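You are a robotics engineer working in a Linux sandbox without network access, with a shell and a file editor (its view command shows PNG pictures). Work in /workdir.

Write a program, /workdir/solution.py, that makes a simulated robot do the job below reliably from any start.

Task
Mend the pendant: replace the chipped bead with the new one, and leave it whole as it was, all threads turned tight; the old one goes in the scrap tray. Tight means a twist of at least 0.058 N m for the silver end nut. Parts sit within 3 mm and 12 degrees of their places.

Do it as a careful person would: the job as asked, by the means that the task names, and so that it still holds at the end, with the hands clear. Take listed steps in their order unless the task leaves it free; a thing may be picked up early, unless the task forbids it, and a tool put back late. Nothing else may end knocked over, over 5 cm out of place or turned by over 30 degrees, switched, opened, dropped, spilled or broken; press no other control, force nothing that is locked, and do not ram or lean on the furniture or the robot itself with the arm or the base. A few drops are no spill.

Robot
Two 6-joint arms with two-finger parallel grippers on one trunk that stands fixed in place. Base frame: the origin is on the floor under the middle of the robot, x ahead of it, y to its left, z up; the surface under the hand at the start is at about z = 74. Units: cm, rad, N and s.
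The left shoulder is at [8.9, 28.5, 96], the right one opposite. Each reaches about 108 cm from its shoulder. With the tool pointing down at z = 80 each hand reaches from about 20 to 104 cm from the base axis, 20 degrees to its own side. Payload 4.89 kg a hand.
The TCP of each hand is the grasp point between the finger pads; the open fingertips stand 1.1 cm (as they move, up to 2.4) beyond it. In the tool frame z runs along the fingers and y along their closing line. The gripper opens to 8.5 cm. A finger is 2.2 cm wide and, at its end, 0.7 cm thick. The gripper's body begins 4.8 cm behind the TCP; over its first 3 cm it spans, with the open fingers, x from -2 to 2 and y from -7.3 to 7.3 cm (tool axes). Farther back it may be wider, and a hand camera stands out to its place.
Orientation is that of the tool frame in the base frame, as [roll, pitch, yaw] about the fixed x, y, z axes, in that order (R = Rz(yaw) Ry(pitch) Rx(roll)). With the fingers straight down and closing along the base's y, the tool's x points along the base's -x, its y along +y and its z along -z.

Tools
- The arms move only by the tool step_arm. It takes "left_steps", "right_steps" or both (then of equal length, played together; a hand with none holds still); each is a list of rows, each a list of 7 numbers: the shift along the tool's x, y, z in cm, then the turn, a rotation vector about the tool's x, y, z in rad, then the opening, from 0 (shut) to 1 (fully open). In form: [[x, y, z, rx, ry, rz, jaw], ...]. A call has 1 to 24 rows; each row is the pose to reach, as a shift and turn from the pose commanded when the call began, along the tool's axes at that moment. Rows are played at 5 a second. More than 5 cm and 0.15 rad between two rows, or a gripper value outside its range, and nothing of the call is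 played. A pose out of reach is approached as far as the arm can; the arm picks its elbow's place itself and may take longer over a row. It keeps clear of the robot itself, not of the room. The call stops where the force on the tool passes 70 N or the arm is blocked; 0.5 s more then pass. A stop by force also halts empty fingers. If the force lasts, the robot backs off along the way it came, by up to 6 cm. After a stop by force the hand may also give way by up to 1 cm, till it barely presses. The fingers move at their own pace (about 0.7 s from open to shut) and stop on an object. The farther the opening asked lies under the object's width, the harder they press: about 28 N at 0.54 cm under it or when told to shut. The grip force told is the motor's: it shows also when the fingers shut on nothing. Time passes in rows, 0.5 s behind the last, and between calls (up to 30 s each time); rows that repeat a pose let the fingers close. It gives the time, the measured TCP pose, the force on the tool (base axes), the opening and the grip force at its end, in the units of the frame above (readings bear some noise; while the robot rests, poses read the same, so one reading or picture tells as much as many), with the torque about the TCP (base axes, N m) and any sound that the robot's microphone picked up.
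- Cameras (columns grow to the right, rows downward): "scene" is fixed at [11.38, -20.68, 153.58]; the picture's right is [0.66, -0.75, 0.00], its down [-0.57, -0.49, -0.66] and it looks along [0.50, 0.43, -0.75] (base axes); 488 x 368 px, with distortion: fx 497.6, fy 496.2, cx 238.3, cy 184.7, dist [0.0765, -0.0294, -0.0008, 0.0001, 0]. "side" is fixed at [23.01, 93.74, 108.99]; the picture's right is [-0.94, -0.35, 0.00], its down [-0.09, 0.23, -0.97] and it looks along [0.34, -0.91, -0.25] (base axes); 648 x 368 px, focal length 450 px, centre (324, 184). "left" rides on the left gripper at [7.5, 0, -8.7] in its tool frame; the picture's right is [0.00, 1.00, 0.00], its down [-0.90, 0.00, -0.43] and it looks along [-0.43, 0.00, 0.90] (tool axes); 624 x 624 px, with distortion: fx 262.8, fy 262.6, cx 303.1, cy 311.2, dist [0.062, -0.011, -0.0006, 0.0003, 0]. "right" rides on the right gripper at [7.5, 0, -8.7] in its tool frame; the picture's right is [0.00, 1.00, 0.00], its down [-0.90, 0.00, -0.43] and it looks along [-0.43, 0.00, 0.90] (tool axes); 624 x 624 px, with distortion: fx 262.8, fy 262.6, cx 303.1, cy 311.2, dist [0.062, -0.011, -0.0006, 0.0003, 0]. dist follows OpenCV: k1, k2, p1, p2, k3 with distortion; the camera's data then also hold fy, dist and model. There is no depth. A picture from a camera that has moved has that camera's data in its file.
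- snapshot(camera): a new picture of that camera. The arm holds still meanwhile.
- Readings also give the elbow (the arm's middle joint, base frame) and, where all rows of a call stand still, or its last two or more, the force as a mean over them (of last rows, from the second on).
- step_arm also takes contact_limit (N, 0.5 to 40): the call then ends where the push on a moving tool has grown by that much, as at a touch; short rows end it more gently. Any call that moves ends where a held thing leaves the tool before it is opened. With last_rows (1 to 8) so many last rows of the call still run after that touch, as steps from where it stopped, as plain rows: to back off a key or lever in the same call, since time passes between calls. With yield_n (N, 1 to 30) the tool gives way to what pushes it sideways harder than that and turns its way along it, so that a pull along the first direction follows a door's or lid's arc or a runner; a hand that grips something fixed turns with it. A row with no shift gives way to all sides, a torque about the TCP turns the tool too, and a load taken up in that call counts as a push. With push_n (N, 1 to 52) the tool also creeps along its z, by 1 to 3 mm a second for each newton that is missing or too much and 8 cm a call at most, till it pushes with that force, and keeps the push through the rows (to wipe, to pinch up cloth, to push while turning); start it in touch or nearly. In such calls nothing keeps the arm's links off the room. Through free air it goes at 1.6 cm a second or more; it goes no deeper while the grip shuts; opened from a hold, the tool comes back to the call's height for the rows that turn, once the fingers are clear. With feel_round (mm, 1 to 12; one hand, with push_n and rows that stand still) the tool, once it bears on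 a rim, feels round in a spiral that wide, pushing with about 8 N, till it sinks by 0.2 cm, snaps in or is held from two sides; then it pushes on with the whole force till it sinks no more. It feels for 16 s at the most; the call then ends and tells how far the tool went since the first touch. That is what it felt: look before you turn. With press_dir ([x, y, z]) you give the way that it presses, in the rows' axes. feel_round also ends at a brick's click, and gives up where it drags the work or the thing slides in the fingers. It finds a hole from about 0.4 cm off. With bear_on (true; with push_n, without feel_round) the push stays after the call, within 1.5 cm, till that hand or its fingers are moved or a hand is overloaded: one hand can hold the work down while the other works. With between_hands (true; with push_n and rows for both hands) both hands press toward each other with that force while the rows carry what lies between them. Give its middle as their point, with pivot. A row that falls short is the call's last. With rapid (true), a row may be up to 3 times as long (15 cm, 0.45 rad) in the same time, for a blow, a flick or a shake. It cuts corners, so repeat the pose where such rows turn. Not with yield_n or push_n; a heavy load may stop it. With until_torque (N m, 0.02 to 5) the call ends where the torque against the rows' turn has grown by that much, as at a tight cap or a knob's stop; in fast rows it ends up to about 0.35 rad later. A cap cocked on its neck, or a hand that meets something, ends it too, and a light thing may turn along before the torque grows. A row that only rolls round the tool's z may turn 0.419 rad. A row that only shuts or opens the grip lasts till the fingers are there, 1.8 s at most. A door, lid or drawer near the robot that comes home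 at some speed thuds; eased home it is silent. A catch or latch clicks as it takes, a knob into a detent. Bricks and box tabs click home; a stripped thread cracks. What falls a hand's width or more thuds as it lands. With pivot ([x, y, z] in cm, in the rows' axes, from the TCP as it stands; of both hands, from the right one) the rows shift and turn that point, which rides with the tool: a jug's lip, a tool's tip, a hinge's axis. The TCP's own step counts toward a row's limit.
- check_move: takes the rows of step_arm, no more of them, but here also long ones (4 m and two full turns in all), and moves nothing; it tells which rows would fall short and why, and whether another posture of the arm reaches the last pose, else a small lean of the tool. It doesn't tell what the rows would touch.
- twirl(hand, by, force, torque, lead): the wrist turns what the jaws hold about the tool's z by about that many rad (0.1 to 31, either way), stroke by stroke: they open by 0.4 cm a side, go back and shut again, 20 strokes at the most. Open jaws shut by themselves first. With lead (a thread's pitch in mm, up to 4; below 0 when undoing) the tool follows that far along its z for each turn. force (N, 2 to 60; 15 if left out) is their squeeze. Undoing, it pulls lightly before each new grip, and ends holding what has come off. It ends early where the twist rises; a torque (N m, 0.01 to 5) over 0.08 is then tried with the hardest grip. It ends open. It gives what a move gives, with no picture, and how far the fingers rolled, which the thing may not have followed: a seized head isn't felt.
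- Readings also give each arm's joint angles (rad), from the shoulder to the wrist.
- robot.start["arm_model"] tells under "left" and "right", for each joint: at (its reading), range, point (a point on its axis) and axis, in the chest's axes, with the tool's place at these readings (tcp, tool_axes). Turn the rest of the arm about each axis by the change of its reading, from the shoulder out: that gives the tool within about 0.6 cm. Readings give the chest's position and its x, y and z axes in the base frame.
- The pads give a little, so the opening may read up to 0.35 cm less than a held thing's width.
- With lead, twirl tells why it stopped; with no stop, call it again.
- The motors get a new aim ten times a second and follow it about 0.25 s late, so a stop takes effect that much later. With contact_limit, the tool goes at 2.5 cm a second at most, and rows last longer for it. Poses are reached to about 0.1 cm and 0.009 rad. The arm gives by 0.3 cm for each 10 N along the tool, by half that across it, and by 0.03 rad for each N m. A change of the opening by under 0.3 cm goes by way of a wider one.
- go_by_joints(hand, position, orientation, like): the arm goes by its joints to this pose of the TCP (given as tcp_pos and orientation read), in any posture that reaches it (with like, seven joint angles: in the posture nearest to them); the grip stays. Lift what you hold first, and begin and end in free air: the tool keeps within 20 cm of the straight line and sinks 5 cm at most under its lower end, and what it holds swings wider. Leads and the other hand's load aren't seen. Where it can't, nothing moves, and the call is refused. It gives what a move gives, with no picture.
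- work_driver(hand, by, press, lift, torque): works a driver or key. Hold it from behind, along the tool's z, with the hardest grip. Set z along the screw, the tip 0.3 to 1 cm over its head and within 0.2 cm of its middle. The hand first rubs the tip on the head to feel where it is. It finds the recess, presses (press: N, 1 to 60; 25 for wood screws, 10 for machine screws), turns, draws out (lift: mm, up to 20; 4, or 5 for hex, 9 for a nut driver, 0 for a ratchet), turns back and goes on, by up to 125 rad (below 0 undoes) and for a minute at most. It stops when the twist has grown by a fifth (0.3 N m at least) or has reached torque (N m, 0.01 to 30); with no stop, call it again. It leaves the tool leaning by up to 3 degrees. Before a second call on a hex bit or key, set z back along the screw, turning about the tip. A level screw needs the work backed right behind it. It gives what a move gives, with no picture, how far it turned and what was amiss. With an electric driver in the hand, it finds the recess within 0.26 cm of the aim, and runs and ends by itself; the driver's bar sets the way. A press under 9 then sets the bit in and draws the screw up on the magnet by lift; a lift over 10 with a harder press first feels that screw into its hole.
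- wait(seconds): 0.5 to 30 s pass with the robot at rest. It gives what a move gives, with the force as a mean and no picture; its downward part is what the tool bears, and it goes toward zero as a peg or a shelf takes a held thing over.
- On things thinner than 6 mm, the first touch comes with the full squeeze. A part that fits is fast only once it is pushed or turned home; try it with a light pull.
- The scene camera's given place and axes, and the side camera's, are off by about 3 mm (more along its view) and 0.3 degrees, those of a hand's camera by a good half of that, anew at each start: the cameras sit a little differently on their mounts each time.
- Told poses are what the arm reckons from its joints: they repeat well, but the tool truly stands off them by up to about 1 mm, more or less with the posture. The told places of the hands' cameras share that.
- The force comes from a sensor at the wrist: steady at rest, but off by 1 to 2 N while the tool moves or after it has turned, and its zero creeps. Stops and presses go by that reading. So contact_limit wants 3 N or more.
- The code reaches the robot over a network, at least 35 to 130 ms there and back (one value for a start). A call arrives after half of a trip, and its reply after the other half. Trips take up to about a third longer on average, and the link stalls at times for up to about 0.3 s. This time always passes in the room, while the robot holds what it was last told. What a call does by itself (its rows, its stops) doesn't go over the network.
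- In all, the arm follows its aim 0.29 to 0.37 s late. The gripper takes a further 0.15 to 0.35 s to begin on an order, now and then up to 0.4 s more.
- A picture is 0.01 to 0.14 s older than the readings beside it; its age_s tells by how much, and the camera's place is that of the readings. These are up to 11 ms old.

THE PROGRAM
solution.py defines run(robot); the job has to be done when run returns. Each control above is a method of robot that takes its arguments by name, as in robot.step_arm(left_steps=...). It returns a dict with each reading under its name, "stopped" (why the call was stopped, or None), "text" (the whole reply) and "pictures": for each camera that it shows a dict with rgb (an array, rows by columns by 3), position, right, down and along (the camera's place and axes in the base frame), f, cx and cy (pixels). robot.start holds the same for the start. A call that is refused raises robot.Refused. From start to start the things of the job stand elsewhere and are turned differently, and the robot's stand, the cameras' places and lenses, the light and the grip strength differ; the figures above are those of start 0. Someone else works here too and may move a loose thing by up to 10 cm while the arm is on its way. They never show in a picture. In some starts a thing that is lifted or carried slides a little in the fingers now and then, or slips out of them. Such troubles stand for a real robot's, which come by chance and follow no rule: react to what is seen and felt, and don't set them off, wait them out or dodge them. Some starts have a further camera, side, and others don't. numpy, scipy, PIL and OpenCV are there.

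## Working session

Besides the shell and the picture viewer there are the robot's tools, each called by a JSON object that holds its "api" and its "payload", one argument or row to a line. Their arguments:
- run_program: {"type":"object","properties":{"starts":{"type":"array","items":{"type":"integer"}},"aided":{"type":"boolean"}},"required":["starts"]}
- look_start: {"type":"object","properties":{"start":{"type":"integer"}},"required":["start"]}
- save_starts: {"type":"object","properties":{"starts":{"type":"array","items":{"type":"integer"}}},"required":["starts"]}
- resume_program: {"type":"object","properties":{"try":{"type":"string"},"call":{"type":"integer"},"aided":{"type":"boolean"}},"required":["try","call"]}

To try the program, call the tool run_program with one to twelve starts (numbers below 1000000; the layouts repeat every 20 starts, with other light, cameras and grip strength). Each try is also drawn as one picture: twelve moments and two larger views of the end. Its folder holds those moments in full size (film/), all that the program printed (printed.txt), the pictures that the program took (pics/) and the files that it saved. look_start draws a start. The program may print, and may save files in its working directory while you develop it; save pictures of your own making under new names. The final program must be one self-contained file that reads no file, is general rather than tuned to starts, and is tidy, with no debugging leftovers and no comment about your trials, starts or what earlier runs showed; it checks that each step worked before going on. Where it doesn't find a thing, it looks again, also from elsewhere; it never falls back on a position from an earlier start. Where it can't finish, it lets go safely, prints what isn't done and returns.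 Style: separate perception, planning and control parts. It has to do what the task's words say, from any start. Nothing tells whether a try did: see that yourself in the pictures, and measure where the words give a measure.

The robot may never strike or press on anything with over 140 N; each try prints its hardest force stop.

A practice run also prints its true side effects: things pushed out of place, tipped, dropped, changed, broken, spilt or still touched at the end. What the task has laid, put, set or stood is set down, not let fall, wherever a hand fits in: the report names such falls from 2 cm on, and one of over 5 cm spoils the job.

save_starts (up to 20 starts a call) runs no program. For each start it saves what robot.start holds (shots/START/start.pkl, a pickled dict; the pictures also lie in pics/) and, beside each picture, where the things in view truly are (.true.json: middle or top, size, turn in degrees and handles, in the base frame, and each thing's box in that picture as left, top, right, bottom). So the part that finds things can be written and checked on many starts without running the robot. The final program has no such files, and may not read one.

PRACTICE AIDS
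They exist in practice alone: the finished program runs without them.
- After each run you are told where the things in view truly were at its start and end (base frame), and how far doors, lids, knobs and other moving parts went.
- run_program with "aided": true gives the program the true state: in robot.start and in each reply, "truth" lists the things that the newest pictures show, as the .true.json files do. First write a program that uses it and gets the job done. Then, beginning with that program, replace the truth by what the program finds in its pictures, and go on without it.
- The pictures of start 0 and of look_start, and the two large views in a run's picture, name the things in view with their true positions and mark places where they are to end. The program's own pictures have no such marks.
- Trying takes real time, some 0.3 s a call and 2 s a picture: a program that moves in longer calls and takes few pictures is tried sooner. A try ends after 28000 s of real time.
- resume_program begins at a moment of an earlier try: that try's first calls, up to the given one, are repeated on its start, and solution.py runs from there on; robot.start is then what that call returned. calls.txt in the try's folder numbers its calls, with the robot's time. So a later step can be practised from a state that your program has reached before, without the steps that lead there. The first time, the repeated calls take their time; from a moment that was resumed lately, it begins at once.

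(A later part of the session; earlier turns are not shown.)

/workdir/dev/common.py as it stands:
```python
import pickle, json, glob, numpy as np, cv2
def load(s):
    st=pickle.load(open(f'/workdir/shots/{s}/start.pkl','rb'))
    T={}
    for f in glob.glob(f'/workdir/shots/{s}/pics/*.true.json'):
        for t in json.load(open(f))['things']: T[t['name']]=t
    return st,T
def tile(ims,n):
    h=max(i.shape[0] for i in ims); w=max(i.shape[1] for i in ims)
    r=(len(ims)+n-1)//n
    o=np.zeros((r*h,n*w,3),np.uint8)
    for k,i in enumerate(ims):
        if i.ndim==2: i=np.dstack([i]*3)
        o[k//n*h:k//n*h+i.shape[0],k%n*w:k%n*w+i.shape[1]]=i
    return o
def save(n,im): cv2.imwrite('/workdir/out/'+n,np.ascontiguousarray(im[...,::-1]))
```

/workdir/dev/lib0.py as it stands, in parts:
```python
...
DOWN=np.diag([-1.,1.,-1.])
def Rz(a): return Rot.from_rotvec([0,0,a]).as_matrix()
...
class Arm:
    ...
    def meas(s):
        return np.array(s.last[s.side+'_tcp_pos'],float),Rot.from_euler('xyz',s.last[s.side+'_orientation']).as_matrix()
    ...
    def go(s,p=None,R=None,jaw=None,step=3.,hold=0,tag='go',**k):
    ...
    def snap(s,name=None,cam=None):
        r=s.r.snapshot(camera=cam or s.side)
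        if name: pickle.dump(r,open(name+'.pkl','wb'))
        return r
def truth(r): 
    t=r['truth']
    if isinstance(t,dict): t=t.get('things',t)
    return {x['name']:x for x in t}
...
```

```bash
cd /workdir; cat dev/lib0.py > solution.py; cat >> solution.py <<'E'
import time
def run(robot):
    t0=time.time()
    L=Arm(robot,'left'); L.show=lambda tag='':None
    T=truth(robot.start); px,py,_=T['purple bead']['centre']; N='new bead'
    L.go([px+2,py+6,103],DOWN,step=5); L.snap('s0')
    L.go([px,py,89],DOWN,jaw=.3,step=5); L.snap('p0')
    L.go(R=Rz(.8)@DOWN); L.snap('p1')
    L.go(R=Rz(-.8)@DOWN); L.snap('p2')
    state={'rel':None,'n':0}
    def mv(*a,**k):
        L.go(*a,**k); t=truth(L.last).get(N); p,R=L.meas()
        extra=[x[:200] for x in L.last['text'].split('\n') if not x.startswith(('left','right','chest','time'))]
        if not t: print('no truth',extra); return False
        rel=np.r_[R.T@(np.array(t['centre'])-p),t['tilt']/20]
        if state['rel'] is None or np.abs(rel-state['rel']).max()>.15 or extra:
            print('t',L.last['time'],'z',p[2],'rel',np.round(rel[:3],2),'tilt',t['tilt'],t['centre'],'op',L.last['left_opening'],L.last['left_finger_force'],extra)
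            L.snap('h%d'%state['n']); state['n']+=1; state['rel']=rel
        return np.linalg.norm(rel[:3])<4
    for i in range(3):
        for k in range(3):
            t=truth(L.last).get(N,T[N]); b=np.array(t['centre']); d=b[:2]-[px,py]; yaw=0
            if np.linalg.norm(d)<10: yaw=(np.arctan2(d[1],d[0])+np.pi/2)%np.pi-np.pi/2
            L.go([b[0],b[1],90 if np.linalg.norm(L.p[:2]-b[:2])>1 else 81],Rz(yaw)@DOWN,jaw=.35,step=5); L.go([b[0],b[1],80],step=5); r=L.snap('b%d'%i)
            t=truth(r).get(N)
            if not t: print('lost'); return
            if np.linalg.norm(np.array(t['centre'])-b)<.3: break
            print('moved',L.last['time'],b,t['centre'])
        L.go([b[0],b[1],76.5]); L.go(jaw=.1); state['rel']=None
        ok=all(mv(q) for q in ([b[0],b[1],78],[b[0],b[1],90],[px,py,90],[px,py,89],[b[0],b[1],90],[b[0],b[1],78]))
        if ok: L.go([b[0],b[1],76.4],step=.4,contact_limit=3)
        L.go(jaw=.35); L.go(L.p+[0,0,4 if ok else 90-L.p[2]])
    print('real',time.time()-t0,L.last['time'],'tray',T['scrap tray']['centre'],truth(L.last).get('scrap tray',{}).get('centre'))
E
```

```text
(no output)
```

{"api": "run_program", "payload": {
  "starts": [1,2,3,4,5,6],
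  "aided": true
}}

```text
start 1: the program ran to its end; ended at 63 s after 53 calls; force stops 0; side effects: none; picture: runs/009_start1/film.png
truly, at the start (base frame, cm): red bead middle [51.0, 11.0, 78.5], turned -90.0 degrees; orange bead middle [51.0, 11.0, 79.8], turned -90.0 degrees; green bead middle [51.0, 11.0, 81.1], turned -90.0 degrees; new bead middle [53.4, 5.3, 74.6], turned 126.0 degrees; purple bead middle [51.0, 11.0, 83.7], turned -90.0 degrees; silver end nut middle [51.0, 11.0, 85.2], turned -90.0 degrees; chipped bead middle [51.0, 11.0, 82.4], turned -90.0 degrees; barp scrap top [50.0, -8.0, 74.4], turned -90.0 degrees; bead board middle [50.0, 28.0, 75.0], turned -90.0 degrees; scrap tray middle [50.0, -8.0, 75.1], turned -90.0 degrees; leaflet middle [74.6, 22.3, 87.3], turned -108.0 degrees; red carnelian stone middle [53.0, 62.0, 74.8], turned -90.0 degrees; purple amethyst stone middle [45.0, 62.0, 74.7], turned -90.0 degrees
truly, at the end (base frame, cm): red bead middle [51.0, 11.0, 78.5], turned -90.0 degrees; orange bead middle [51.0, 11.0, 79.8], turned -90.0 degrees; green bead middle [51.0, 11.0, 81.1], turned -90.0 degrees; new bead middle [53.4, 5.4, 74.6], turned 123.0 degrees; purple bead middle [51.0, 11.0, 83.7], turned -90.0 degrees; silver end nut middle [51.0, 11.0, 85.2], turned -90.0 degrees; chipped bead middle [51.0, 11.0, 82.4], turned -90.0 degrees; barp scrap top [50.0, -8.0, 74.4], turned -90.0 degrees; pendant bar middle [51.0, 11.0, 80.5], turned -90.0 degrees; scrap tray middle [50.0, -8.0, 75.1], turned -90.0 degrees; bead board middle [50.0, 28.0, 75.0], turned -90.0 degrees; leaflet middle [74.6, 22.3, 87.3], turned -108.0 degrees
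t 16.6 z 78.01 rel [ 0.09 -0.05  2.31] tilt 0 [53.3, 5.3, 75.7] op 1.8 26.9 []
t 34.2 z 77.9 rel [0.06 0.02 2.2 ] tilt 1 [53.4, 5.4, 75.7] op 1.8 26.0 []
t 51.3 z 77.96 rel [-0.09 -0.    2.26] tilt 0 [53.4, 5.3, 75.7] op 1.76 25.6 []
real 98.9633240699768 62.5 tray [50.0, -8.0, 75.1] [50.0, -8.0, 75.1]

start 2: the program ran to its end; ended at 60 s after 54 calls; force stops 0; side effects: none; picture: runs/009_start2/film.png
truly, at the start (base frame, cm): red bead middle [41.0, 21.0, 78.5], turned -90.0 degrees; orange bead middle [41.0, 21.0, 79.8], turned -90.0 degrees; green bead middle [41.0, 21.0, 81.1], turned -90.0 degrees; new bead middle [48.2, 16.9, 74.6], turned 81.0 degrees; purple bead middle [41.0, 21.0, 83.7], turned -90.0 degrees; silver end nut middle [41.0, 21.0, 85.2], turned -90.0 degrees; chipped bead middle [41.0, 21.0, 82.4], turned -90.0 degrees; barp scrap top [40.0, 2.0, 74.4], turned -90.0 degrees; leaflet middle [62.8, 16.1, 87.3], turned -91.0 degrees; bead board middle [40.0, 38.0, 75.0], turned -90.0 degrees; scrap tray middle [40.0, 2.0, 75.1], turned -90.0 degrees; red carnelian stone middle [43.0, 72.0, 74.8], turned -90.0 degrees; purple amethyst stone middle [35.0, 72.0, 74.7], turned -90.0 degrees; teal turquoise stone middle [49.0, 78.0, 74.7], turned -90.0 degrees; green malachite stone middle [37.0, 78.0, 74.6], turned -90.0 degrees
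truly, at the end (base frame, cm): red bead middle [41.0, 21.0, 78.5], turned -90.0 degrees; orange bead middle [41.0, 21.0, 79.8], turned -90.0 degrees; green bead middle [41.0, 21.0, 81.1], turned -90.0 degrees; new bead middle [48.0, 16.7, 74.6], turned 77.0 degrees; purple bead middle [41.0, 21.0, 83.7], turned -90.0 degrees; silver end nut middle [41.0, 21.0, 85.2], turned -90.0 degrees; chipped bead middle [41.0, 21.0, 82.4], turned -90.0 degrees; barp scrap top [40.0, 2.0, 74.4], turned -90.0 degrees; pendant bar middle [41.0, 21.0, 80.5], turned -90.0 degrees; leaflet middle [62.8, 16.1, 87.3], turned -91.0 degrees; scrap tray middle [40.0, 2.0, 75.1], turned -90.0 degrees; bead board middle [40.0, 38.0, 75.0], turned -90.0 degrees
t 16.1 z 77.94 rel [-0.04 -0.04  2.64] tilt 3 [48.2, 16.8, 75.3] op 1.72 15.3 []
t 21.4 z 90.0 rel [ 0.11 -0.08  2.6 ] tilt 11 [48.1, 16.9, 87.4] op 1.72 15.3 []
t 32.5 z 77.95 rel [-0.13 -0.11  2.55] tilt 3 [48.1, 16.7, 75.4] op 1.72 15.6 []
t 48.8 z 77.99 rel [-0.09 -0.06  2.59] tilt 2 [48.0, 16.7, 75.4] op 1.72 15.0 []
real 122.92970442771912 60.2 tray [40.0, 2.0, 75.1] [40.0, 2.0, 75.1]

start 3: the program ran to its end; ended at 70 s after 53 calls; force stops 0; side effects: none; picture: runs/009_start3/film.png
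truly, at the start (base frame, cm): red bead middle [51.0, 11.0, 78.5], turned -90.0 degrees; orange bead middle [51.0, 11.0, 79.8], turned -90.0 degrees; green bead middle [51.0, 11.0, 81.1], turned -90.0 degrees; new bead middle [59.0, 35.1, 74.6], turned 110.0 degrees; purple bead middle [51.0, 11.0, 83.7], turned -90.0 degrees; silver end nut middle [51.0, 11.0, 85.2], turned -90.0 degrees; chipped bead middle [51.0, 11.0, 82.4], turned -90.0 degrees; barp scrap top [50.0, -8.0, 74.4], turned -90.0 degrees; leaflet middle [70.4, -2.4, 87.3], turned -103.0 degrees; scrap tray middle [50.0, -8.0, 75.1], turned -90.0 degrees; bead board middle [50.0, 28.0, 75.0], turned -90.0 degrees; silver wire spool middle [92.0, -20.0, 75.3], turned 90.0 degrees; pendant bar middle [51.0, 11.0, 80.5], turned -90.0 degrees
truly, at the end (base frame, cm): red bead middle [51.0, 11.0, 78.5], turned -90.0 degrees; orange bead middle [51.0, 11.0, 79.8], turned -90.0 degrees; green bead middle [51.0, 11.0, 81.1], turned -90.0 degrees; new bead middle [59.1, 35.1, 74.6], turned 109.0 degrees; purple bead middle [51.0, 11.0, 83.7], turned -90.0 degrees; silver end nut middle [51.0, 11.0, 85.2], turned -90.0 degrees; chipped bead middle [51.0, 11.0, 82.4], turned -90.0 degrees; barp scrap top [50.0, -8.0, 74.4], turned -90.0 degrees; bead board middle [50.0, 28.0, 75.0], turned -90.0 degrees; pendant bar middle [51.0, 11.0, 80.5], turned -90.0 degrees; leaflet middle [70.4, -2.4, 87.3], turned -103.0 degrees; ring mandrel middle [90.0, 50.0, 82.6], turned -90.0 degrees; scrap tray middle [50.0, -8.0, 75.1], turned -90.0 degrees; silver wire spool middle [92.0, -20.0, 75.3], turned 90.0 degrees
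t 16.7 z 77.98 rel [0.04 0.01 1.88] tilt 0 [59.0, 35.1, 76.1] op 1.71 18.2 []
t 36.3 z 77.96 rel [-0.06  0.04  1.86] tilt 0 [59.0, 35.2, 76.1] op 1.71 18.1 []
t 56.0 z 78.03 rel [ 0.07 -0.06  1.83] tilt 0 [59.0, 35.0, 76.2] op 1.71 18.3 []
real 116.26872229576111 69.8 tray [50.0, -8.0, 75.1] [50.0, -8.0, 75.1]

start 4: the program ran to its end; ended at 61 s after 53 calls; force stops 0; side effects: none; picture: runs/009_start4/film.png
truly, at the start (base frame, cm): red bead middle [46.0, 1.0, 78.5], turned -90.0 degrees; orange bead middle [46.0, 1.0, 79.8], turned -90.0 degrees; green bead middle [46.0, 1.0, 81.1], turned -90.0 degrees; new bead middle [51.8, 11.3, 74.6], turned 2.0 degrees; purple bead middle [46.0, 1.0, 83.7], turned -90.0 degrees; silver end nut middle [46.0, 1.0, 85.2], turned -90.0 degrees; chipped bead middle [46.0, 1.0, 82.4], turned -90.0 degrees; barp scrap top [51.4, -7.3, 74.4], turned 17.0 degrees; scrap tray middle [51.4, -7.3, 75.1], turned 17.0 degrees; bead board middle [45.0, 18.0, 75.0], turned -90.0 degrees; leaflet middle [76.2, 0.2, 87.3], turned -110.0 degrees
truly, at the end (base frame, cm): red bead middle [46.0, 1.0, 78.5], turned -90.0 degrees; orange bead middle [46.0, 1.0, 79.8], turned -90.0 degrees; green bead middle [46.0, 1.0, 81.1], turned -90.0 degrees; new bead middle [51.8, 11.5, 74.6], turned 1.0 degrees; purple bead middle [46.0, 1.0, 83.7], turned -90.0 degrees; silver end nut middle [46.0, 1.0, 85.2], turned -90.0 degrees; chipped bead middle [46.0, 1.0, 82.4], turned -90.0 degrees; barp scrap top [51.4, -7.3, 74.4], turned 17.0 degrees; bead board middle [45.0, 18.0, 75.0], turned -90.0 degrees; pendant bar middle [46.0, 1.0, 80.5], turned -90.0 degrees; scrap tray middle [51.4, -7.3, 75.1], turned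 17.0 degrees; leaflet middle [76.2, 0.2, 87.3], turned -110.0 degrees; red carnelian stone middle [48.0, 52.0, 74.8], turned -90.0 degrees; purple amethyst stone middle [40.0, 52.0, 74.7], turned -90.0 degrees; ring mandrel middle [85.0, 40.0, 82.6], turned -90.0 degrees
t 16.6 z 77.92 rel [0.   0.07 1.82] tilt 0 [51.8, 11.3, 76.1] op 1.73 19.1 []
t 33.3 z 77.97 rel [0.02 0.11 1.87] tilt 0 [51.8, 11.5, 76.1] op 1.73 15.5 []
t 50.1 z 77.95 rel [-0.01  0.09  1.85] tilt 0 [51.8, 11.5, 76.1] op 1.73 16.3 []
real 96.24933505058289 61.5 tray [51.4, -7.3, 75.1] [51.4, -7.3, 75.1]

start 5: the program ran to its end; ended at 63 s after 53 calls; force stops 0; side effects: none; picture: runs/009_start5/film.png
truly, at the start (base frame, cm): red bead middle [51.0, 6.0, 78.5], turned -90.0 degrees; orange bead middle [51.0, 6.0, 79.8], turned -90.0 degrees; green bead middle [51.0, 6.0, 81.1], turned -90.0 degrees; new bead middle [56.0, 17.7, 74.6], turned -148.0 degrees; purple bead middle [51.0, 6.0, 83.7], turned -90.0 degrees; silver end nut middle [51.0, 6.0, 85.2], turned -90.0 degrees; chipped bead middle [51.0, 6.0, 82.4], turned -90.0 degrees; barp scrap top [48.8, -3.2, 74.4], turned -21.0 degrees; bead board middle [50.0, 23.0, 75.0], turned -90.0 degrees; scrap tray middle [48.8, -3.2, 75.1], turned -21.0 degrees; red carnelian stone middle [53.0, 57.0, 74.8], turned -90.0 degrees; purple amethyst stone middle [45.0, 57.0, 74.7], turned -90.0 degrees; leaflet middle [81.5, 16.3, 87.3], turned -103.0 degrees; teal turquoise stone middle [59.0, 63.0, 74.7], turned -90.0 degrees; green malachite stone middle [47.0, 63.0, 74.6], turned -90.0 degrees
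truly, at the end (base frame, cm): red bead middle [51.0, 6.0, 78.5], turned -90.0 degrees; orange bead middle [51.0, 6.0, 79.8], turned -90.0 degrees; green bead middle [51.0, 6.0, 81.1], turned -90.0 degrees; new bead middle [56.1, 17.9, 74.6], turned -145.0 degrees; purple bead middle [51.0, 6.0, 83.7], turned -90.0 degrees; silver end nut middle [51.0, 6.0, 85.2], turned -90.0 degrees; chipped bead middle [51.0, 6.0, 82.4], turned -90.0 degrees; barp scrap top [48.8, -3.2, 74.4], turned -21.0 degrees; bead board middle [50.0, 23.0, 75.0], turned -90.0 degrees; scrap tray middle [48.8, -3.2, 75.1], turned -21.0 degrees; leaflet middle [81.5, 16.3, 87.3], turned -103.0 degrees; red carnelian stone middle [53.0, 57.0, 74.8], turned -90.0 degrees; purple amethyst stone middle [45.0, 57.0, 74.7], turned -90.0 degrees; ring mandrel middle [90.0, 45.0, 82.6], turned -90.0 degrees
t 16.4 z 77.98 rel [-0.01  0.03  1.88] tilt 0 [56.0, 17.8, 76.1] op 1.7 22.3 []
t 33.7 z 77.97 rel [-0.1   0.06  1.87] tilt 0 [56.0, 17.9, 76.1] op 1.7 21.9 []
t 51.4 z 78.02 rel [ 0.04 -0.01  1.82] tilt 0 [56.0, 17.9, 76.2] op 1.7 20.9 []
real 99.27300024032593 63.4 tray [48.8, -3.2, 75.1] [48.8, -3.2, 75.1]

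start 6: the program ran to its end; ended at 53 s after 50 calls; force stops 0; side effects: none; picture: runs/009_start6/film.png
truly, at the start (base frame, cm): red bead middle [51.0, 21.0, 78.5], turned -90.0 degrees; orange bead middle [51.0, 21.0, 79.8], turned -90.0 degrees; green bead middle [51.0, 21.0, 81.1], turned -90.0 degrees; new bead middle [51.8, 13.0, 74.6], turned 119.0 degrees; purple bead middle [51.0, 21.0, 83.7], turned -90.0 degrees; silver end nut middle [51.0, 21.0, 85.2], turned -90.0 degrees; chipped bead middle [51.0, 21.0, 82.4], turned -90.0 degrees; barp scrap top [50.0, 2.0, 74.4], turned -90.0 degrees; bead board middle [50.0, 38.0, 75.0], turned -90.0 degrees; leaflet middle [66.9, 31.9, 87.3], turned -90.0 degrees; scrap tray middle [50.0, 2.0, 75.1], turned -90.0 degrees; purple amethyst stone middle [45.0, 72.0, 74.7], turned -90.0 degrees; red carnelian stone middle [53.0, 72.0, 74.8], turned -90.0 degrees; green malachite stone middle [47.0, 78.0, 74.6], turned -90.0 degrees
truly, at the end (base frame, cm): red bead middle [51.0, 21.0, 78.5], turned -91.0 degrees; orange bead middle [51.0, 21.0, 79.8], turned -90.0 degrees; green bead middle [51.0, 21.0, 81.1], turned -91.0 degrees; new bead middle [54.3, 13.1, 74.9], turned 98.0 degrees; purple bead middle [51.0, 21.0, 83.7], turned -91.0 degrees; silver end nut middle [51.0, 21.0, 85.2], turned -91.0 degrees; chipped bead middle [51.0, 21.0, 82.4], turned -90.0 degrees; barp scrap top [50.0, 2.0, 74.4], turned -90.0 degrees; scrap tray middle [50.0, 2.0, 75.1], turned -90.0 degrees; leaflet middle [66.9, 31.9, 87.3], turned -90.0 degrees; bead board middle [50.0, 38.0, 75.0], turned -90.0 degrees
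t 18.1 z 77.97 rel [-0.12  0.02  2.57] tilt 2 [51.9, 12.9, 75.4] op 1.8 21.0 []
t 33.8 z 77.9 rel [-0.2 -0.   2.5] tilt 3 [51.9, 12.7, 75.4] op 1.76 14.8 []
t 38.9 z 89.96 rel [-0.17 -0.03  2.66] tilt 5 [51.8, 12.7, 87.3] op 1.72 20.9 []
t 49.4 z 77.9 rel [-0.17  0.01  2.6 ] tilt 3 [51.8, 12.7, 75.3] op 1.72 17.9 []
t 51.1 z 87.35 rel [-1.000e-02  2.530e+00  1.247e+01] tilt 90 [54.3, 13.1, 74.9] op 0.92 0.0 ['stopped in row 4 (left hand): the held thing left the tool; the commanded pose is now the measured one']
real 107.48161697387695 53.4 tray [50.0, 2.0, 75.1] [50.0, 2.0, 75.1]
```

```bash
cd /workdir; python3 - <<'E'
s=open('solution.py').read()
s=s.replace("if np.linalg.norm(d)<10: yaw=(np.arctan2(d[1],d[0])+np.pi/2)%np.pi-np.pi/2","""if np.linalg.norm(d)<14:
                def clear(y):
                    q=(Rz(y)@DOWN).T@np.r_[-d,0]
                    return min(np.hypot(max(abs(q[0]-7)-4.5,0),max(abs(q[1])-2.8,0)),np.hypot(max(abs(q[0])-2,0),max(abs(q[1])-6.5,0)),2.5)-.1*abs(y)
                yaw=max(np.arange(-1.8,1.81,.1),key=clear)""")
s=s.replace("for i in range(3):\n        for k","for i in range(5):\n        for k")
s=s.replace("            print('t',L.last","            if state['rel'] is not None or abs(rel[2]-1.85)>.15: print('t',L.last")
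open('solution.py','w').write(s)
E
```

```text
(no output)
```

{"api": "run_program", "payload": {
  "starts": [7,8,9,10,11,12,13,14,15,16,22,26],
  "aided": true
}}

```text
start 7: the program ran to its end; ended at 103 s after 84 calls; force stops 0; side effects: none; picture: runs/010_start7/film.png
truly, at the start (base frame, cm): red bead middle [41.0, 11.0, 78.5], turned -90.0 degrees; orange bead middle [41.0, 11.0, 79.8], turned -90.0 degrees; green bead middle [41.0, 11.0, 81.1], turned -90.0 degrees; new bead middle [47.9, 32.7, 74.6], turned -9.0 degrees; purple bead middle [41.0, 11.0, 83.7], turned -90.0 degrees; silver end nut middle [41.0, 11.0, 85.2], turned -90.0 degrees; chipped bead middle [41.0, 11.0, 82.4], turned -90.0 degrees; barp scrap top [40.0, -8.0, 74.4], turned -90.0 degrees; leaflet middle [68.3, 10.3, 87.3], turned -96.0 degrees; ring mandrel middle [80.0, 50.0, 82.6], turned -90.0 degrees; scrap tray middle [40.0, -8.0, 75.1], turned -90.0 degrees; red carnelian stone middle [43.0, 62.0, 74.8], turned -90.0 degrees; teal turquoise stone middle [49.0, 68.0, 74.7], turned -90.0 degrees
truly, at the end (base frame, cm): red bead middle [41.0, 11.0, 78.5], turned -90.0 degrees; orange bead middle [41.0, 11.0, 79.8], turned -90.0 degrees; green bead middle [41.0, 11.0, 81.1], turned -90.0 degrees; new bead middle [47.9, 32.7, 74.6], turned 0.0 degrees; purple bead middle [41.0, 11.0, 83.7], turned -90.0 degrees; silver end nut middle [41.0, 11.0, 85.2], turned -90.0 degrees; chipped bead middle [41.0, 11.0, 82.4], turned -90.0 degrees; barp scrap top [40.0, -8.0, 74.4], turned -90.0 degrees; bead board middle [40.0, 28.0, 75.0], turned -90.0 degrees; leaflet middle [68.3, 10.3, 87.3], turned -96.0 degrees; red carnelian stone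 middle [43.0, 62.0, 74.8], turned -90.0 degrees; purple amethyst stone middle [35.0, 62.0, 74.7], turned -90.0 degrees; teal turquoise stone middle [49.0, 68.0, 74.7], turned -90.0 degrees; ring mandrel middle [80.0, 50.0, 82.6], turned -90.0 degrees; scrap tray middle [40.0, -8.0, 75.1], turned -90.0 degrees
t 80.8 z 78.13 rel [-0.    0.01  3.53] tilt 0 [47.9, 32.7, 74.6] op 0.93 0.0 ['heard: thud', 'stopped in row 4 (left hand): the held thing left the tool; the commanded pose is now the measured one']
real 168.86693334579468 102.7 tray [40.0, -8.0, 75.1] [40.0, -8.0, 75.1]

start 8: the program ran to its end; ended at 91 s after 83 calls; force stops 0; side effects: none; picture: runs/010_start8/film.png
truly, at the start (base frame, cm): red bead middle [41.0, 6.0, 78.5], turned -90.0 degrees; orange bead middle [41.0, 6.0, 79.8], turned -90.0 degrees; green bead middle [41.0, 6.0, 81.1], turned -90.0 degrees; new bead middle [40.4, -2.1, 74.6], turned 19.0 degrees; purple bead middle [41.0, 6.0, 83.7], turned -90.0 degrees; silver end nut middle [41.0, 6.0, 85.2], turned -90.0 degrees; chipped bead middle [41.0, 6.0, 82.4], turned -90.0 degrees; barp scrap top [40.0, -13.0, 74.4], turned -90.0 degrees; leaflet middle [63.8, -2.5, 87.3], turned -90.0 degrees; silver wire spool middle [82.0, -25.0, 75.3], turned 90.0 degrees; bead board middle [40.0, 23.0, 75.0], turned -90.0 degrees; scrap tray middle [40.0, -13.0, 75.1], turned -90.0 degrees; ring mandrel middle [80.0, 45.0, 82.6], turned -90.0 degrees; pendant bar middle [41.0, 6.0, 80.5], turned -90.0 degrees
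truly, at the end (base frame, cm): red bead middle [41.0, 6.0, 78.5], turned -90.0 degrees; orange bead middle [41.0, 6.0, 79.8], turned -90.0 degrees; green bead middle [41.0, 6.0, 81.1], turned -90.0 degrees; new bead middle [40.4, -2.0, 74.6], turned 20.0 degrees; purple bead middle [41.0, 6.0, 83.7], turned -90.0 degrees; silver end nut middle [41.0, 6.0, 85.2], turned -90.0 degrees; chipped bead middle [41.0, 6.0, 82.4], turned -90.0 degrees; barp scrap top [40.0, -13.0, 74.4], turned -90.0 degrees; pendant bar middle [41.0, 6.0, 80.5], turned -90.0 degrees; scrap tray middle [40.0, -13.0, 75.1], turned -90.0 degrees; leaflet middle [63.8, -2.5, 87.3], turned -90.0 degrees; bead board middle [40.0, 23.0, 75.0], turned -90.0 degrees; silver wire spool middle [82.0, -25.0, 75.3], turned 90.0 degrees
real 151.32557249069214 91.4 tray [40.0, -13.0, 75.1] [40.0, -13.0, 75.1]

start 9: the program ran to its end; ended at 90 s after 83 calls; force stops 0; side effects: none; picture: runs/010_start9/film.png
truly, at the start (base frame, cm): red bead middle [41.0, 11.0, 78.5], turned -90.0 degrees; orange bead middle [41.0, 11.0, 79.8], turned -90.0 degrees; green bead middle [41.0, 11.0, 81.1], turned -90.0 degrees; new bead middle [35.0, 8.9, 74.6], turned -63.0 degrees; purple bead middle [41.0, 11.0, 83.7], turned -90.0 degrees; silver end nut middle [41.0, 11.0, 85.2], turned -90.0 degrees; chipped bead middle [41.0, 11.0, 82.4], turned -90.0 degrees; barp scrap top [40.0, -8.0, 74.4], turned -90.0 degrees; leaflet middle [62.0, 22.7, 87.3], turned -82.0 degrees; bead board middle [40.0, 28.0, 75.0], turned -90.0 degrees; pendant bar middle [41.0, 11.0, 80.5], turned -90.0 degrees; red carnelian stone middle [43.0, 62.0, 74.8], turned -90.0 degrees; purple amethyst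 stone middle [35.0, 62.0, 74.7], turned -90.0 degrees; scrap tray middle [40.0, -8.0, 75.1], turned -90.0 degrees; ring mandrel middle [80.0, 50.0, 82.6], turned -90.0 degrees; teal turquoise stone middle [49.0, 68.0, 74.7], turned -90.0 degrees
truly, at the end (base frame, cm): red bead middle [41.0, 11.0, 78.5], turned -90.0 degrees; orange bead middle [41.0, 11.0, 79.8], turned -90.0 degrees; green bead middle [41.0, 11.0, 81.1], turned -90.0 degrees; new bead middle [35.0, 8.6, 74.6], turned -66.0 degrees; purple bead middle [41.0, 11.0, 83.7], turned -90.0 degrees; silver end nut middle [41.0, 11.0, 85.2], turned -90.0 degrees; chipped bead middle [41.0, 11.0, 82.4], turned -90.0 degrees; barp scrap top [40.0, -8.0, 74.4], turned -90.0 degrees; scrap tray middle [40.0, -8.0, 75.1], turned -90.0 degrees; bead board middle [40.0, 28.0, 75.0], turned -90.0 degrees; leaflet middle [62.0, 22.7, 87.3], turned -82.0 degrees
real 140.8015639781952 89.6 tray [40.0, -8.0, 75.1] [40.0, -8.0, 75.1]

start 10: the program ran to its end; ended at 91 s after 83 calls; force stops 0; side effects: none; picture: runs/010_start10/film.png
truly, at the start (base frame, cm): red bead middle [51.0, 1.0, 78.5], turned -90.0 degrees; orange bead middle [51.0, 1.0, 79.8], turned -90.0 degrees; green bead middle [51.0, 1.0, 81.1], turned -90.0 degrees; new bead middle [44.0, 1.7, 74.6], turned -76.0 degrees; purple bead middle [51.0, 1.0, 83.7], turned -90.0 degrees; silver end nut middle [51.0, 1.0, 85.2], turned -90.0 degrees; chipped bead middle [51.0, 1.0, 82.4], turned -90.0 degrees; barp scrap top [50.0, -18.0, 74.4], turned -90.0 degrees; bead board middle [50.0, 18.0, 75.0], turned -90.0 degrees; leaflet middle [74.2, -5.6, 87.3], turned -95.0 degrees; scrap tray middle [50.0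, -18.0, 75.1], turned -90.0 degrees
truly, at the end (base frame, cm): red bead middle [51.0, 1.0, 78.5], turned -90.0 degrees; orange bead middle [51.0, 1.0, 79.8], turned -90.0 degrees; green bead middle [51.0, 1.0, 81.1], turned -90.0 degrees; new bead middle [44.1, 1.7, 74.6], turned -74.0 degrees; purple bead middle [51.0, 1.0, 83.7], turned -90.0 degrees; silver end nut middle [51.0, 1.0, 85.2], turned -90.0 degrees; chipped bead middle [51.0, 1.0, 82.4], turned -90.0 degrees; barp scrap top [50.0, -18.0, 74.4], turned -90.0 degrees; pendant bar middle [51.0, 1.0, 80.5], turned -90.0 degrees; bead board middle [50.0, 18.0, 75.0], turned -90.0 degrees; scrap tray middle [50.0, -18.0, 75.1], turned -90.0 degrees; leaflet middle [74.2, -5.6, 87.3], turned -95.0 degrees
real 158.62339997291565 91.1 tray [50.0, -18.0, 75.1] [50.0, -18.0, 75.1]

start 11: the program ran to its end; ended at 97 s after 82 calls; force stops 0; side effects: none; picture: runs/010_start11/film.png
truly, at the start (base frame, cm): red bead middle [46.0, 11.0, 78.5], turned -90.0 degrees; orange bead middle [46.0, 11.0, 79.8], turned -90.0 degrees; green bead middle [46.0, 11.0, 81.1], turned -90.0 degrees; new bead middle [50.6, 28.5, 74.6], turned 158.0 degrees; purple bead middle [46.0, 11.0, 83.7], turned -90.0 degrees; silver end nut middle [46.0, 11.0, 85.2], turned -90.0 degrees; chipped bead middle [46.0, 11.0, 82.4], turned -90.0 degrees; barp scrap top [45.4, 1.1, 74.4], turned -19.0 degrees; leaflet middle [63.1, 6.5, 87.3], turned -90.0 degrees; scrap tray middle [45.4, 1.1, 75.1], turned -19.0 degrees; bead board middle [45.0, 28.0, 75.0], turned -90.0 degrees; red carnelian stone middle [48.0, 62.0, 74.8], turned -90.0 degrees; purple amethyst stone middle [40.0, 62.0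, 74.7], turned -90.0 degrees
truly, at the end (base frame, cm): red bead middle [46.0, 11.0, 78.5], turned -90.0 degrees; orange bead middle [46.0, 11.0, 79.8], turned -90.0 degrees; green bead middle [46.0, 11.0, 81.1], turned -90.0 degrees; new bead middle [50.7, 28.3, 74.6], turned 148.0 degrees; purple bead middle [46.0, 11.0, 83.7], turned -90.0 degrees; silver end nut middle [46.0, 11.0, 85.2], turned -90.0 degrees; chipped bead middle [46.0, 11.0, 82.4], turned -90.0 degrees; barp scrap top [45.4, 1.1, 74.4], turned -19.0 degrees; bead board middle [45.0, 28.0, 75.0], turned -90.0 degrees; pendant bar middle [46.0, 11.0, 80.5], turned -90.0 degrees; leaflet middle [63.1, 6.5, 87.3], turned -90.0 degrees; scrap tray middle [45.4, 1.1, 75.1], turned -19.0 degrees; ring mandrel middle [85.0, 50.0, 82.6], turned -90.0 degrees
t 95.0 z 90.0 rel [-0.03 -0.09 15.4 ] tilt 0 [50.7, 28.3, 74.6] op 1.66 0.1 ['heard: thud']
real 149.3582046031952 97.2 tray [45.4, 1.1, 75.1] [45.4, 1.1, 75.1]

start 12: the program ran to its end; ended at 96 s after 83 calls; force stops 0; side effects: none; picture: runs/010_start12/film.png
truly, at the start (base frame, cm): red bead middle [51.0, 16.0, 78.5], turned -90.0 degrees; orange bead middle [51.0, 16.0, 79.8], turned -90.0 degrees; green bead middle [51.0, 16.0, 81.1], turned -90.0 degrees; new bead middle [42.4, 19.0, 74.6], turned -133.0 degrees; purple bead middle [51.0, 16.0, 83.7], turned -90.0 degrees; silver end nut middle [51.0, 16.0, 85.2], turned -90.0 degrees; chipped bead middle [51.0, 16.0, 82.4], turned -90.0 degrees; barp scrap top [58.1, 23.6, 74.4], turned -93.0 degrees; bead board middle [50.0, 33.0, 75.0], turned -90.0 degrees; scrap tray middle [58.1, 23.6, 75.1], turned -93.0 degrees; red carnelian stone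 middle [53.0, 67.0, 74.8], turned -90.0 degrees; purple amethyst stone middle [45.0, 67.0, 74.7], turned -90.0 degrees; leaflet middle [82.7, 18.3, 87.3], turned -80.0 degrees; green malachite stone middle [47.0, 73.0, 74.6], turned -90.0 degrees
truly, at the end (base frame, cm): red bead middle [51.0, 16.0, 78.5], turned -90.0 degrees; orange bead middle [51.0, 16.0, 79.8], turned -90.0 degrees; green bead middle [51.0, 16.0, 81.1], turned -90.0 degrees; new bead middle [42.5, 19.0, 74.6], turned -134.0 degrees; purple bead middle [51.0, 16.0, 83.7], turned -90.0 degrees; silver end nut middle [51.0, 16.0, 85.2], turned -90.0 degrees; chipped bead middle [51.0, 16.0, 82.4], turned -90.0 degrees; barp scrap top [58.1, 23.6, 74.4], turned -93.0 degrees; bead board middle [50.0, 33.0, 75.0], turned -90.0 degrees; scrap tray middle [58.1, 23.6, 75.1], turned -93.0 degrees; leaflet middle [82.7, 18.3, 87.3], turned -80.0 degrees
real 150.79738879203796 95.8 tray [58.1, 23.6, 75.1] [58.1, 23.6, 75.1]

start 13: the program ran to its end; ended at 108 s after 83 calls; force stops 0; side effects: none; picture: runs/010_start13/film.png
truly, at the start (base frame, cm): red bead middle [46.0, 6.0, 78.5], turned -90.0 degrees; orange bead middle [46.0, 6.0, 79.8], turned -90.0 degrees; green bead middle [46.0, 6.0, 81.1], turned -90.0 degrees; new bead middle [35.9, 27.3, 74.6], turned 31.0 degrees; purple bead middle [46.0, 6.0, 83.7], turned -90.0 degrees; silver end nut middle [46.0, 6.0, 85.2], turned -90.0 degrees; chipped bead middle [46.0, 6.0, 82.4], turned -90.0 degrees; barp scrap top [45.0, -13.0, 74.4], turned -90.0 degrees; ring mandrel middle [85.0, 45.0, 82.6], turned -90.0 degrees; leaflet middle [66.9, 8.5, 87.3], turned -103.0 degrees; red carnelian stone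 middle [48.0, 57.0, 74.8], turned -90.0 degrees; teal turquoise stone middle [54.0, 63.0, 74.7], turned -90.0 degrees; scrap tray middle [45.0, -13.0, 75.1], turned -90.0 degrees; bead board middle [45.0, 23.0, 75.0], turned -90.0 degrees; purple amethyst stone middle [40.0, 57.0, 74.7], turned -90.0 degrees; green malachite stone middle [42.0, 63.0, 74.6], turned -90.0 degrees
truly, at the end (base frame, cm): red bead middle [46.0, 6.0, 78.5], turned -90.0 degrees; orange bead middle [46.0, 6.0, 79.8], turned -90.0 degrees; green bead middle [46.0, 6.0, 81.1], turned -90.0 degrees; new bead middle [35.9, 27.4, 74.6], turned 36.0 degrees; purple bead middle [46.0, 6.0, 83.7], turned -90.0 degrees; silver end nut middle [46.0, 6.0, 85.2], turned -90.0 degrees; chipped bead middle [46.0, 6.0, 82.4], turned -90.0 degrees; barp scrap top [45.0, -13.0, 74.4], turned -90.0 degrees; bead board middle [45.0, 23.0, 75.0], turned -90.0 degrees; purple amethyst stone middle [40.0, 57.0, 74.7], turned -90.0 degrees; red carnelian stone middle [48.0, 57.0, 74.8], turned -90.0 degrees; leaflet middle [66.9, 8.5, 87.3], turned -103.0 degrees; green malachite stone middle [42.0, 63.0, 74.6], turned -90.0 degrees; scrap tray middle [45.0, -13.0, 75.1], turned -90.0 degrees; teal turquoise stone middle [54.0, 63.0, 74.7], turned -90.0 degrees
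real 180.15588784217834 107.6 tray [45.0, -13.0, 75.1] [45.0, -13.0, 75.1]

start 14: the program ran to its end; ended at 109 s after 83 calls; force stops 0; side effects: none; picture: runs/010_start14/film.png
truly, at the start (base frame, cm): red bead middle [41.0, 11.0, 78.5], turned -90.0 degrees; orange bead middle [41.0, 11.0, 79.8], turned -90.0 degrees; green bead middle [41.0, 11.0, 81.1], turned -90.0 degrees; new bead middle [35.1, 35.7, 74.6], turned 95.0 degrees; purple bead middle [41.0, 11.0, 83.7], turned -90.0 degrees; silver end nut middle [41.0, 11.0, 85.2], turned -90.0 degrees; chipped bead middle [41.0, 11.0, 82.4], turned -90.0 degrees; barp scrap top [40.0, -8.0, 74.4], turned -90.0 degrees; leaflet middle [61.3, 22.2, 87.3], turned -97.0 degrees; silver wire spool middle [82.0, -20.0, 75.3], turned 90.0 degrees; scrap tray middle [40.0, -8.0, 75.1], turned -90.0 degrees; bead board middle [40.0, 28.0, 75.0], turned -90.0 degrees; ring mandrel middle [80.0, 50.0, 82.6], turned -90.0 degrees; pendant bar middle [41.0, 11.0, 80.5], turned -90.0 degrees
truly, at the end (base frame, cm): red bead middle [41.0, 11.0, 78.5], turned -90.0 degrees; orange bead middle [41.0, 11.0, 79.8], turned -90.0 degrees; green bead middle [41.0, 11.0, 81.1], turned -90.0 degrees; new bead middle [35.1, 35.7, 74.6], turned 98.0 degrees; purple bead middle [41.0, 11.0, 83.7], turned -90.0 degrees; silver end nut middle [41.0, 11.0, 85.2], turned -90.0 degrees; chipped bead middle [41.0, 11.0, 82.4], turned -90.0 degrees; barp scrap top [40.0, -8.0, 74.4], turned -90.0 degrees; bead board middle [40.0, 28.0, 75.0], turned -90.0 degrees; pendant bar middle [41.0, 11.0, 80.5], turned -90.0 degrees; leaflet middle [61.3, 22.2, 87.3], turned -97.0 degrees; silver wire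 spool middle [82.0, -20.0, 75.3], turned 90.0 degrees; scrap tray middle [40.0, -8.0, 75.1], turned -90.0 degrees
real 169.207177400589 108.8 tray [40.0, -8.0, 75.1] [40.0, -8.0, 75.1]

start 15: the program ran to its end; ended at 105 s after 84 calls; force stops 0; side effects: none; picture: runs/010_start15/film.png
truly, at the start (base frame, cm): red bead middle [46.0, 6.0, 78.5], turned -90.0 degrees; orange bead middle [46.0, 6.0, 79.8], turned -90.0 degrees; green bead middle [46.0, 6.0, 81.1], turned -90.0 degrees; new bead middle [51.2, 31.9, 74.6], turned 76.0 degrees; purple bead middle [46.0, 6.0, 83.7], turned -90.0 degrees; silver end nut middle [46.0, 6.0, 85.2], turned -90.0 degrees; chipped bead middle [46.0, 6.0, 82.4], turned -90.0 degrees; barp scrap top [55.1, 3.4, 74.4], turned 151.0 degrees; bead board middle [45.0, 23.0, 75.0], turned -90.0 degrees; scrap tray middle [55.1, 3.4, 75.1], turned 151.0 degrees; leaflet middle [77.5, 5.2, 87.3], turned -85.0 degrees
truly, at the end (base frame, cm): red bead middle [46.0, 6.0, 78.5], turned -90.0 degrees; orange bead middle [46.0, 6.0, 79.8], turned -90.0 degrees; green bead middle [46.0, 6.0, 81.1], turned -90.0 degrees; new bead middle [51.3, 31.9, 74.6], turned 72.0 degrees; purple bead middle [46.0, 6.0, 83.7], turned -90.0 degrees; silver end nut middle [46.0, 6.0, 85.2], turned -90.0 degrees; chipped bead middle [46.0, 6.0, 82.4], turned -90.0 degrees; barp scrap top [55.1, 3.4, 74.4], turned 151.0 degrees; bead board middle [45.0, 23.0, 75.0], turned -90.0 degrees; red carnelian stone middle [48.0, 57.0, 74.8], turned -90.0 degrees; purple amethyst stone middle [40.0, 57.0, 74.7], turned -90.0 degrees; scrap tray middle [55.1, 3.4, 75.1], turned 151.0 degrees; teal turquoise stone middle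 [54.0, 63.0, 74.7], turned -90.0 degrees; green malachite stone middle [42.0, 63.0, 74.6], turned -90.0 degrees; ring mandrel middle [85.0, 45.0, 82.6], turned -90.0 degrees; leaflet middle [77.5, 5.2, 87.3], turned -85.0 degrees
t 57.5 z 90.0 rel [-0.06  0.06  1.7 ] tilt 0 [46.1, 6.0, 88.3] op 1.73 18.6 []
real 180.4164741039276 104.8 tray [55.1, 3.4, 75.1] [55.1, 3.4, 75.1]

start 16: the program ran to its end; ended at 93 s after 79 calls; force stops 0; side effects: none; picture: runs/010_start16/film.png
truly, at the start (base frame, cm): red bead middle [41.0, 11.0, 78.5], turned -90.0 degrees; orange bead middle [41.0, 11.0, 79.8], turned -90.0 degrees; green bead middle [41.0, 11.0, 81.1], turned -90.0 degrees; new bead middle [48.7, 25.5, 74.6], turned 76.0 degrees; purple bead middle [41.0, 11.0, 83.7], turned -90.0 degrees; silver end nut middle [41.0, 11.0, 85.2], turned -90.0 degrees; chipped bead middle [41.0, 11.0, 82.4], turned -90.0 degrees; barp scrap top [40.0, -8.0, 74.4], turned -90.0 degrees; leaflet middle [69.9, 13.8, 87.3], turned -78.0 degrees; scrap tray middle [40.0, -8.0, 75.1], turned -90.0 degrees; ring mandrel middle [80.0, 50.0, 82.6], turned -90.0 degrees; bead board middle [40.0, 28.0, 75.0], turned -90.0 degrees
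truly, at the end (base frame, cm): red bead middle [41.0, 11.0, 78.5], turned -90.0 degrees; orange bead middle [41.0, 11.0, 79.8], turned -90.0 degrees; green bead middle [41.0, 11.0, 81.1], turned -90.0 degrees; new bead middle [48.8, 25.3, 74.6], turned 73.0 degrees; purple bead middle [41.0, 11.0, 83.7], turned -90.0 degrees; silver end nut middle [41.0, 11.0, 85.2], turned -90.0 degrees; chipped bead middle [41.0, 11.0, 82.4], turned -90.0 degrees; barp scrap top [40.0, -8.0, 74.4], turned -90.0 degrees; bead board middle [40.0, 28.0, 75.0], turned -90.0 degrees; leaflet middle [69.9, 13.8, 87.3], turned -78.0 degrees; scrap tray middle [40.0, -8.0, 75.1], turned -90.0 degrees
t 71.2 z 78.01 rel [-0.12 -0.    3.41] tilt 0 [48.8, 25.4, 74.6] op 1.68 0.0 []
t 72.4 z 79.93 rel [-0.03 -0.07  5.33] tilt 0 [48.8, 25.4, 74.6] op 0.92 0.0 ['stopped in row 3 (left hand): the held thing left the tool; the commanded pose is now the measured one']
real 152.3624165058136 93.4 tray [40.0, -8.0, 75.1] [40.0, -8.0, 75.1]

start 22: the program ran to its end; ended at 84 s after 80 calls; force stops 0; side effects: none; picture: runs/010_start22/film.png
truly, at the start (base frame, cm): red bead middle [41.0, 21.0, 78.5], turned -90.0 degrees; orange bead middle [41.0, 21.0, 79.8], turned -90.0 degrees; green bead middle [41.0, 21.0, 81.1], turned -90.0 degrees; new bead middle [48.2, 16.9, 74.6], turned 81.0 degrees; purple bead middle [41.0, 21.0, 83.7], turned -90.0 degrees; silver end nut middle [41.0, 21.0, 85.2], turned -90.0 degrees; chipped bead middle [41.0, 21.0, 82.4], turned -90.0 degrees; barp scrap top [40.0, 2.0, 74.4], turned -90.0 degrees; leaflet middle [62.8, 16.0, 87.3], turned -91.0 degrees; bead board middle [40.0, 38.0, 75.0], turned -90.0 degrees; scrap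 tray middle [40.0, 2.0, 75.1], turned -90.0 degrees; red carnelian stone middle [43.0, 72.0, 74.8], turned -90.0 degrees; purple amethyst stone middle [35.0, 72.0, 74.7], turned -90.0 degrees; silver wire spool middle [82.0, -10.0, 75.3], turned 90.0 degrees; teal turquoise stone middle [49.0, 78.0, 74.7], turned -90.0 degrees; green malachite stone middle [37.0, 78.0, 74.6], turned -90.0 degrees
truly, at the end (base frame, cm): red bead middle [41.0, 21.0, 78.5], turned -90.0 degrees; orange bead middle [41.0, 21.0, 79.8], turned -90.0 degrees; green bead middle [41.0, 21.0, 81.1], turned -90.0 degrees; new bead middle [47.9, 17.1, 74.6], turned 84.0 degrees; purple bead middle [41.0, 21.0, 83.7], turned -90.0 degrees; silver end nut middle [41.0, 21.0, 85.2], turned -90.0 degrees; chipped bead middle [41.0, 21.0, 82.4], turned -90.0 degrees; barp scrap top [40.0, 2.0, 74.4], turned -90.0 degrees; pendant bar middle [41.0, 21.0, 80.5], turned -90.0 degrees; leaflet middle [62.8, 16.0, 87.3], turned -91.0 degrees; scrap tray middle [40.0, 2.0, 75.1], turned -90.0 degrees; bead board middle [40.0, 38.0, 75.0], turned -90.0 degrees; silver wire spool middle [82.0, -10.0, 75.3], turned 90.0 degrees
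t 53.0 z 90.02 rel [-0.12 -0.01  1.62] tilt 0 [48.2, 16.9, 88.4] op 1.72 21.3 []
t 65.5 z 90.02 rel [ 0.3   0.04 15.42] tilt 0 [47.9, 17.0, 74.6] op 1.68 0.0 ['heard: thud']
real 144.16381168365479 84.1 tray [40.0, 2.0, 75.1] [40.0, 2.0, 75.1]

start 26: the program ran to its end; ended at 88 s after 84 calls; force stops 0; side effects: none; picture: runs/010_start26/film.png
truly, at the start (base frame, cm): red bead middle [51.0, 21.0, 78.5], turned -90.0 degrees; orange bead middle [51.0, 21.0, 79.8], turned -90.0 degrees; green bead middle [51.0, 21.0, 81.1], turned -90.0 degrees; new bead middle [51.8, 13.0, 74.6], turned 119.0 degrees; purple bead middle [51.0, 21.0, 83.7], turned -90.0 degrees; silver end nut middle [51.0, 21.0, 85.2], turned -90.0 degrees; chipped bead middle [51.0, 21.0, 82.4], turned -90.0 degrees; barp scrap top [50.0, 2.0, 74.4], turned -90.0 degrees; leaflet middle [66.9, 31.9, 87.3], turned -90.0 degrees; bead board middle [50.0, 38.0, 75.0], turned -90.0 degrees; scrap tray middle [50.0, 2.0, 75.1], turned -90.0 degrees; pendant bar middle [51.0, 21.0, 80.5], turned -90.0 degrees; red carnelian stone middle [53.0, 72.0, 74.8], turned -90.0 degrees; purple amethyst stone middle [45.0, 72.0, 74.7], turned -90.0 degrees; teal turquoise stone middle [59.0, 78.0, 74.7], turned -90.0 degrees; green malachite stone middle [47.0, 78.0, 74.6], turned -90.0 degrees
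truly, at the end (base frame, cm): red bead middle [51.0, 21.0, 78.5], turned -90.0 degrees; orange bead middle [51.0, 21.0, 79.8], turned -90.0 degrees; green bead middle [51.0, 21.0, 81.1], turned -90.0 degrees; new bead middle [51.8, 13.0, 74.6], turned 115.0 degrees; purple bead middle [51.0, 21.0, 83.7], turned -90.0 degrees; silver end nut middle [51.0, 21.0, 85.2], turned -90.0 degrees; chipped bead middle [51.0, 21.0, 82.4], turned -90.0 degrees; barp scrap top [50.0, 2.0, 74.4], turned -90.0 degrees; scrap tray middle [50.0, 2.0, 75.1], turned -90.0 degrees; leaflet middle [66.9, 31.9, 87.3], turned -90.0 degrees; bead board middle [50.0, 38.0, 75.0], turned -90.0 degrees
t 81.0 z 89.0 rel [-0.02  0.02  1.7 ] tilt 0 [51.0, 21.0, 87.3] op 1.72 15.5 []
real 155.18217372894287 88.3 tray [50.0, 2.0, 75.1] [50.0, 2.0, 75.1]
```

```bash
cd /workdir/dev; cat > t4.py <<'E'
from common import *
def g(run,n,cx,cy,h=40,z=6):
    p=pickle.load(open(glob.glob(f'/workdir/runs/{run}*/{n}.pkl')[0],'rb'))['pictures']['left']['rgb']
    return cv2.resize(p[cy-h:cy+h,cx-h:cx+h],(480,480),interpolation=cv2.INTER_CUBIC)
save('a.png',tile([g('002','f',304,435,50),g('002','f',304,320,50),g('002','h',538,345),g('002','i',304,355),g('007','d',304,325,30),g('005','d',316,310,30),g('007','e',402,193,25),g('007','f',330,110,25),g('010_start22','h2',304,370),g('010_start22','h3',304,370),g('009_start2','h0',304,360),g('009_start2','h1',304,360)],4))
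E
python3 t4.py
```

```text
(no output)
```

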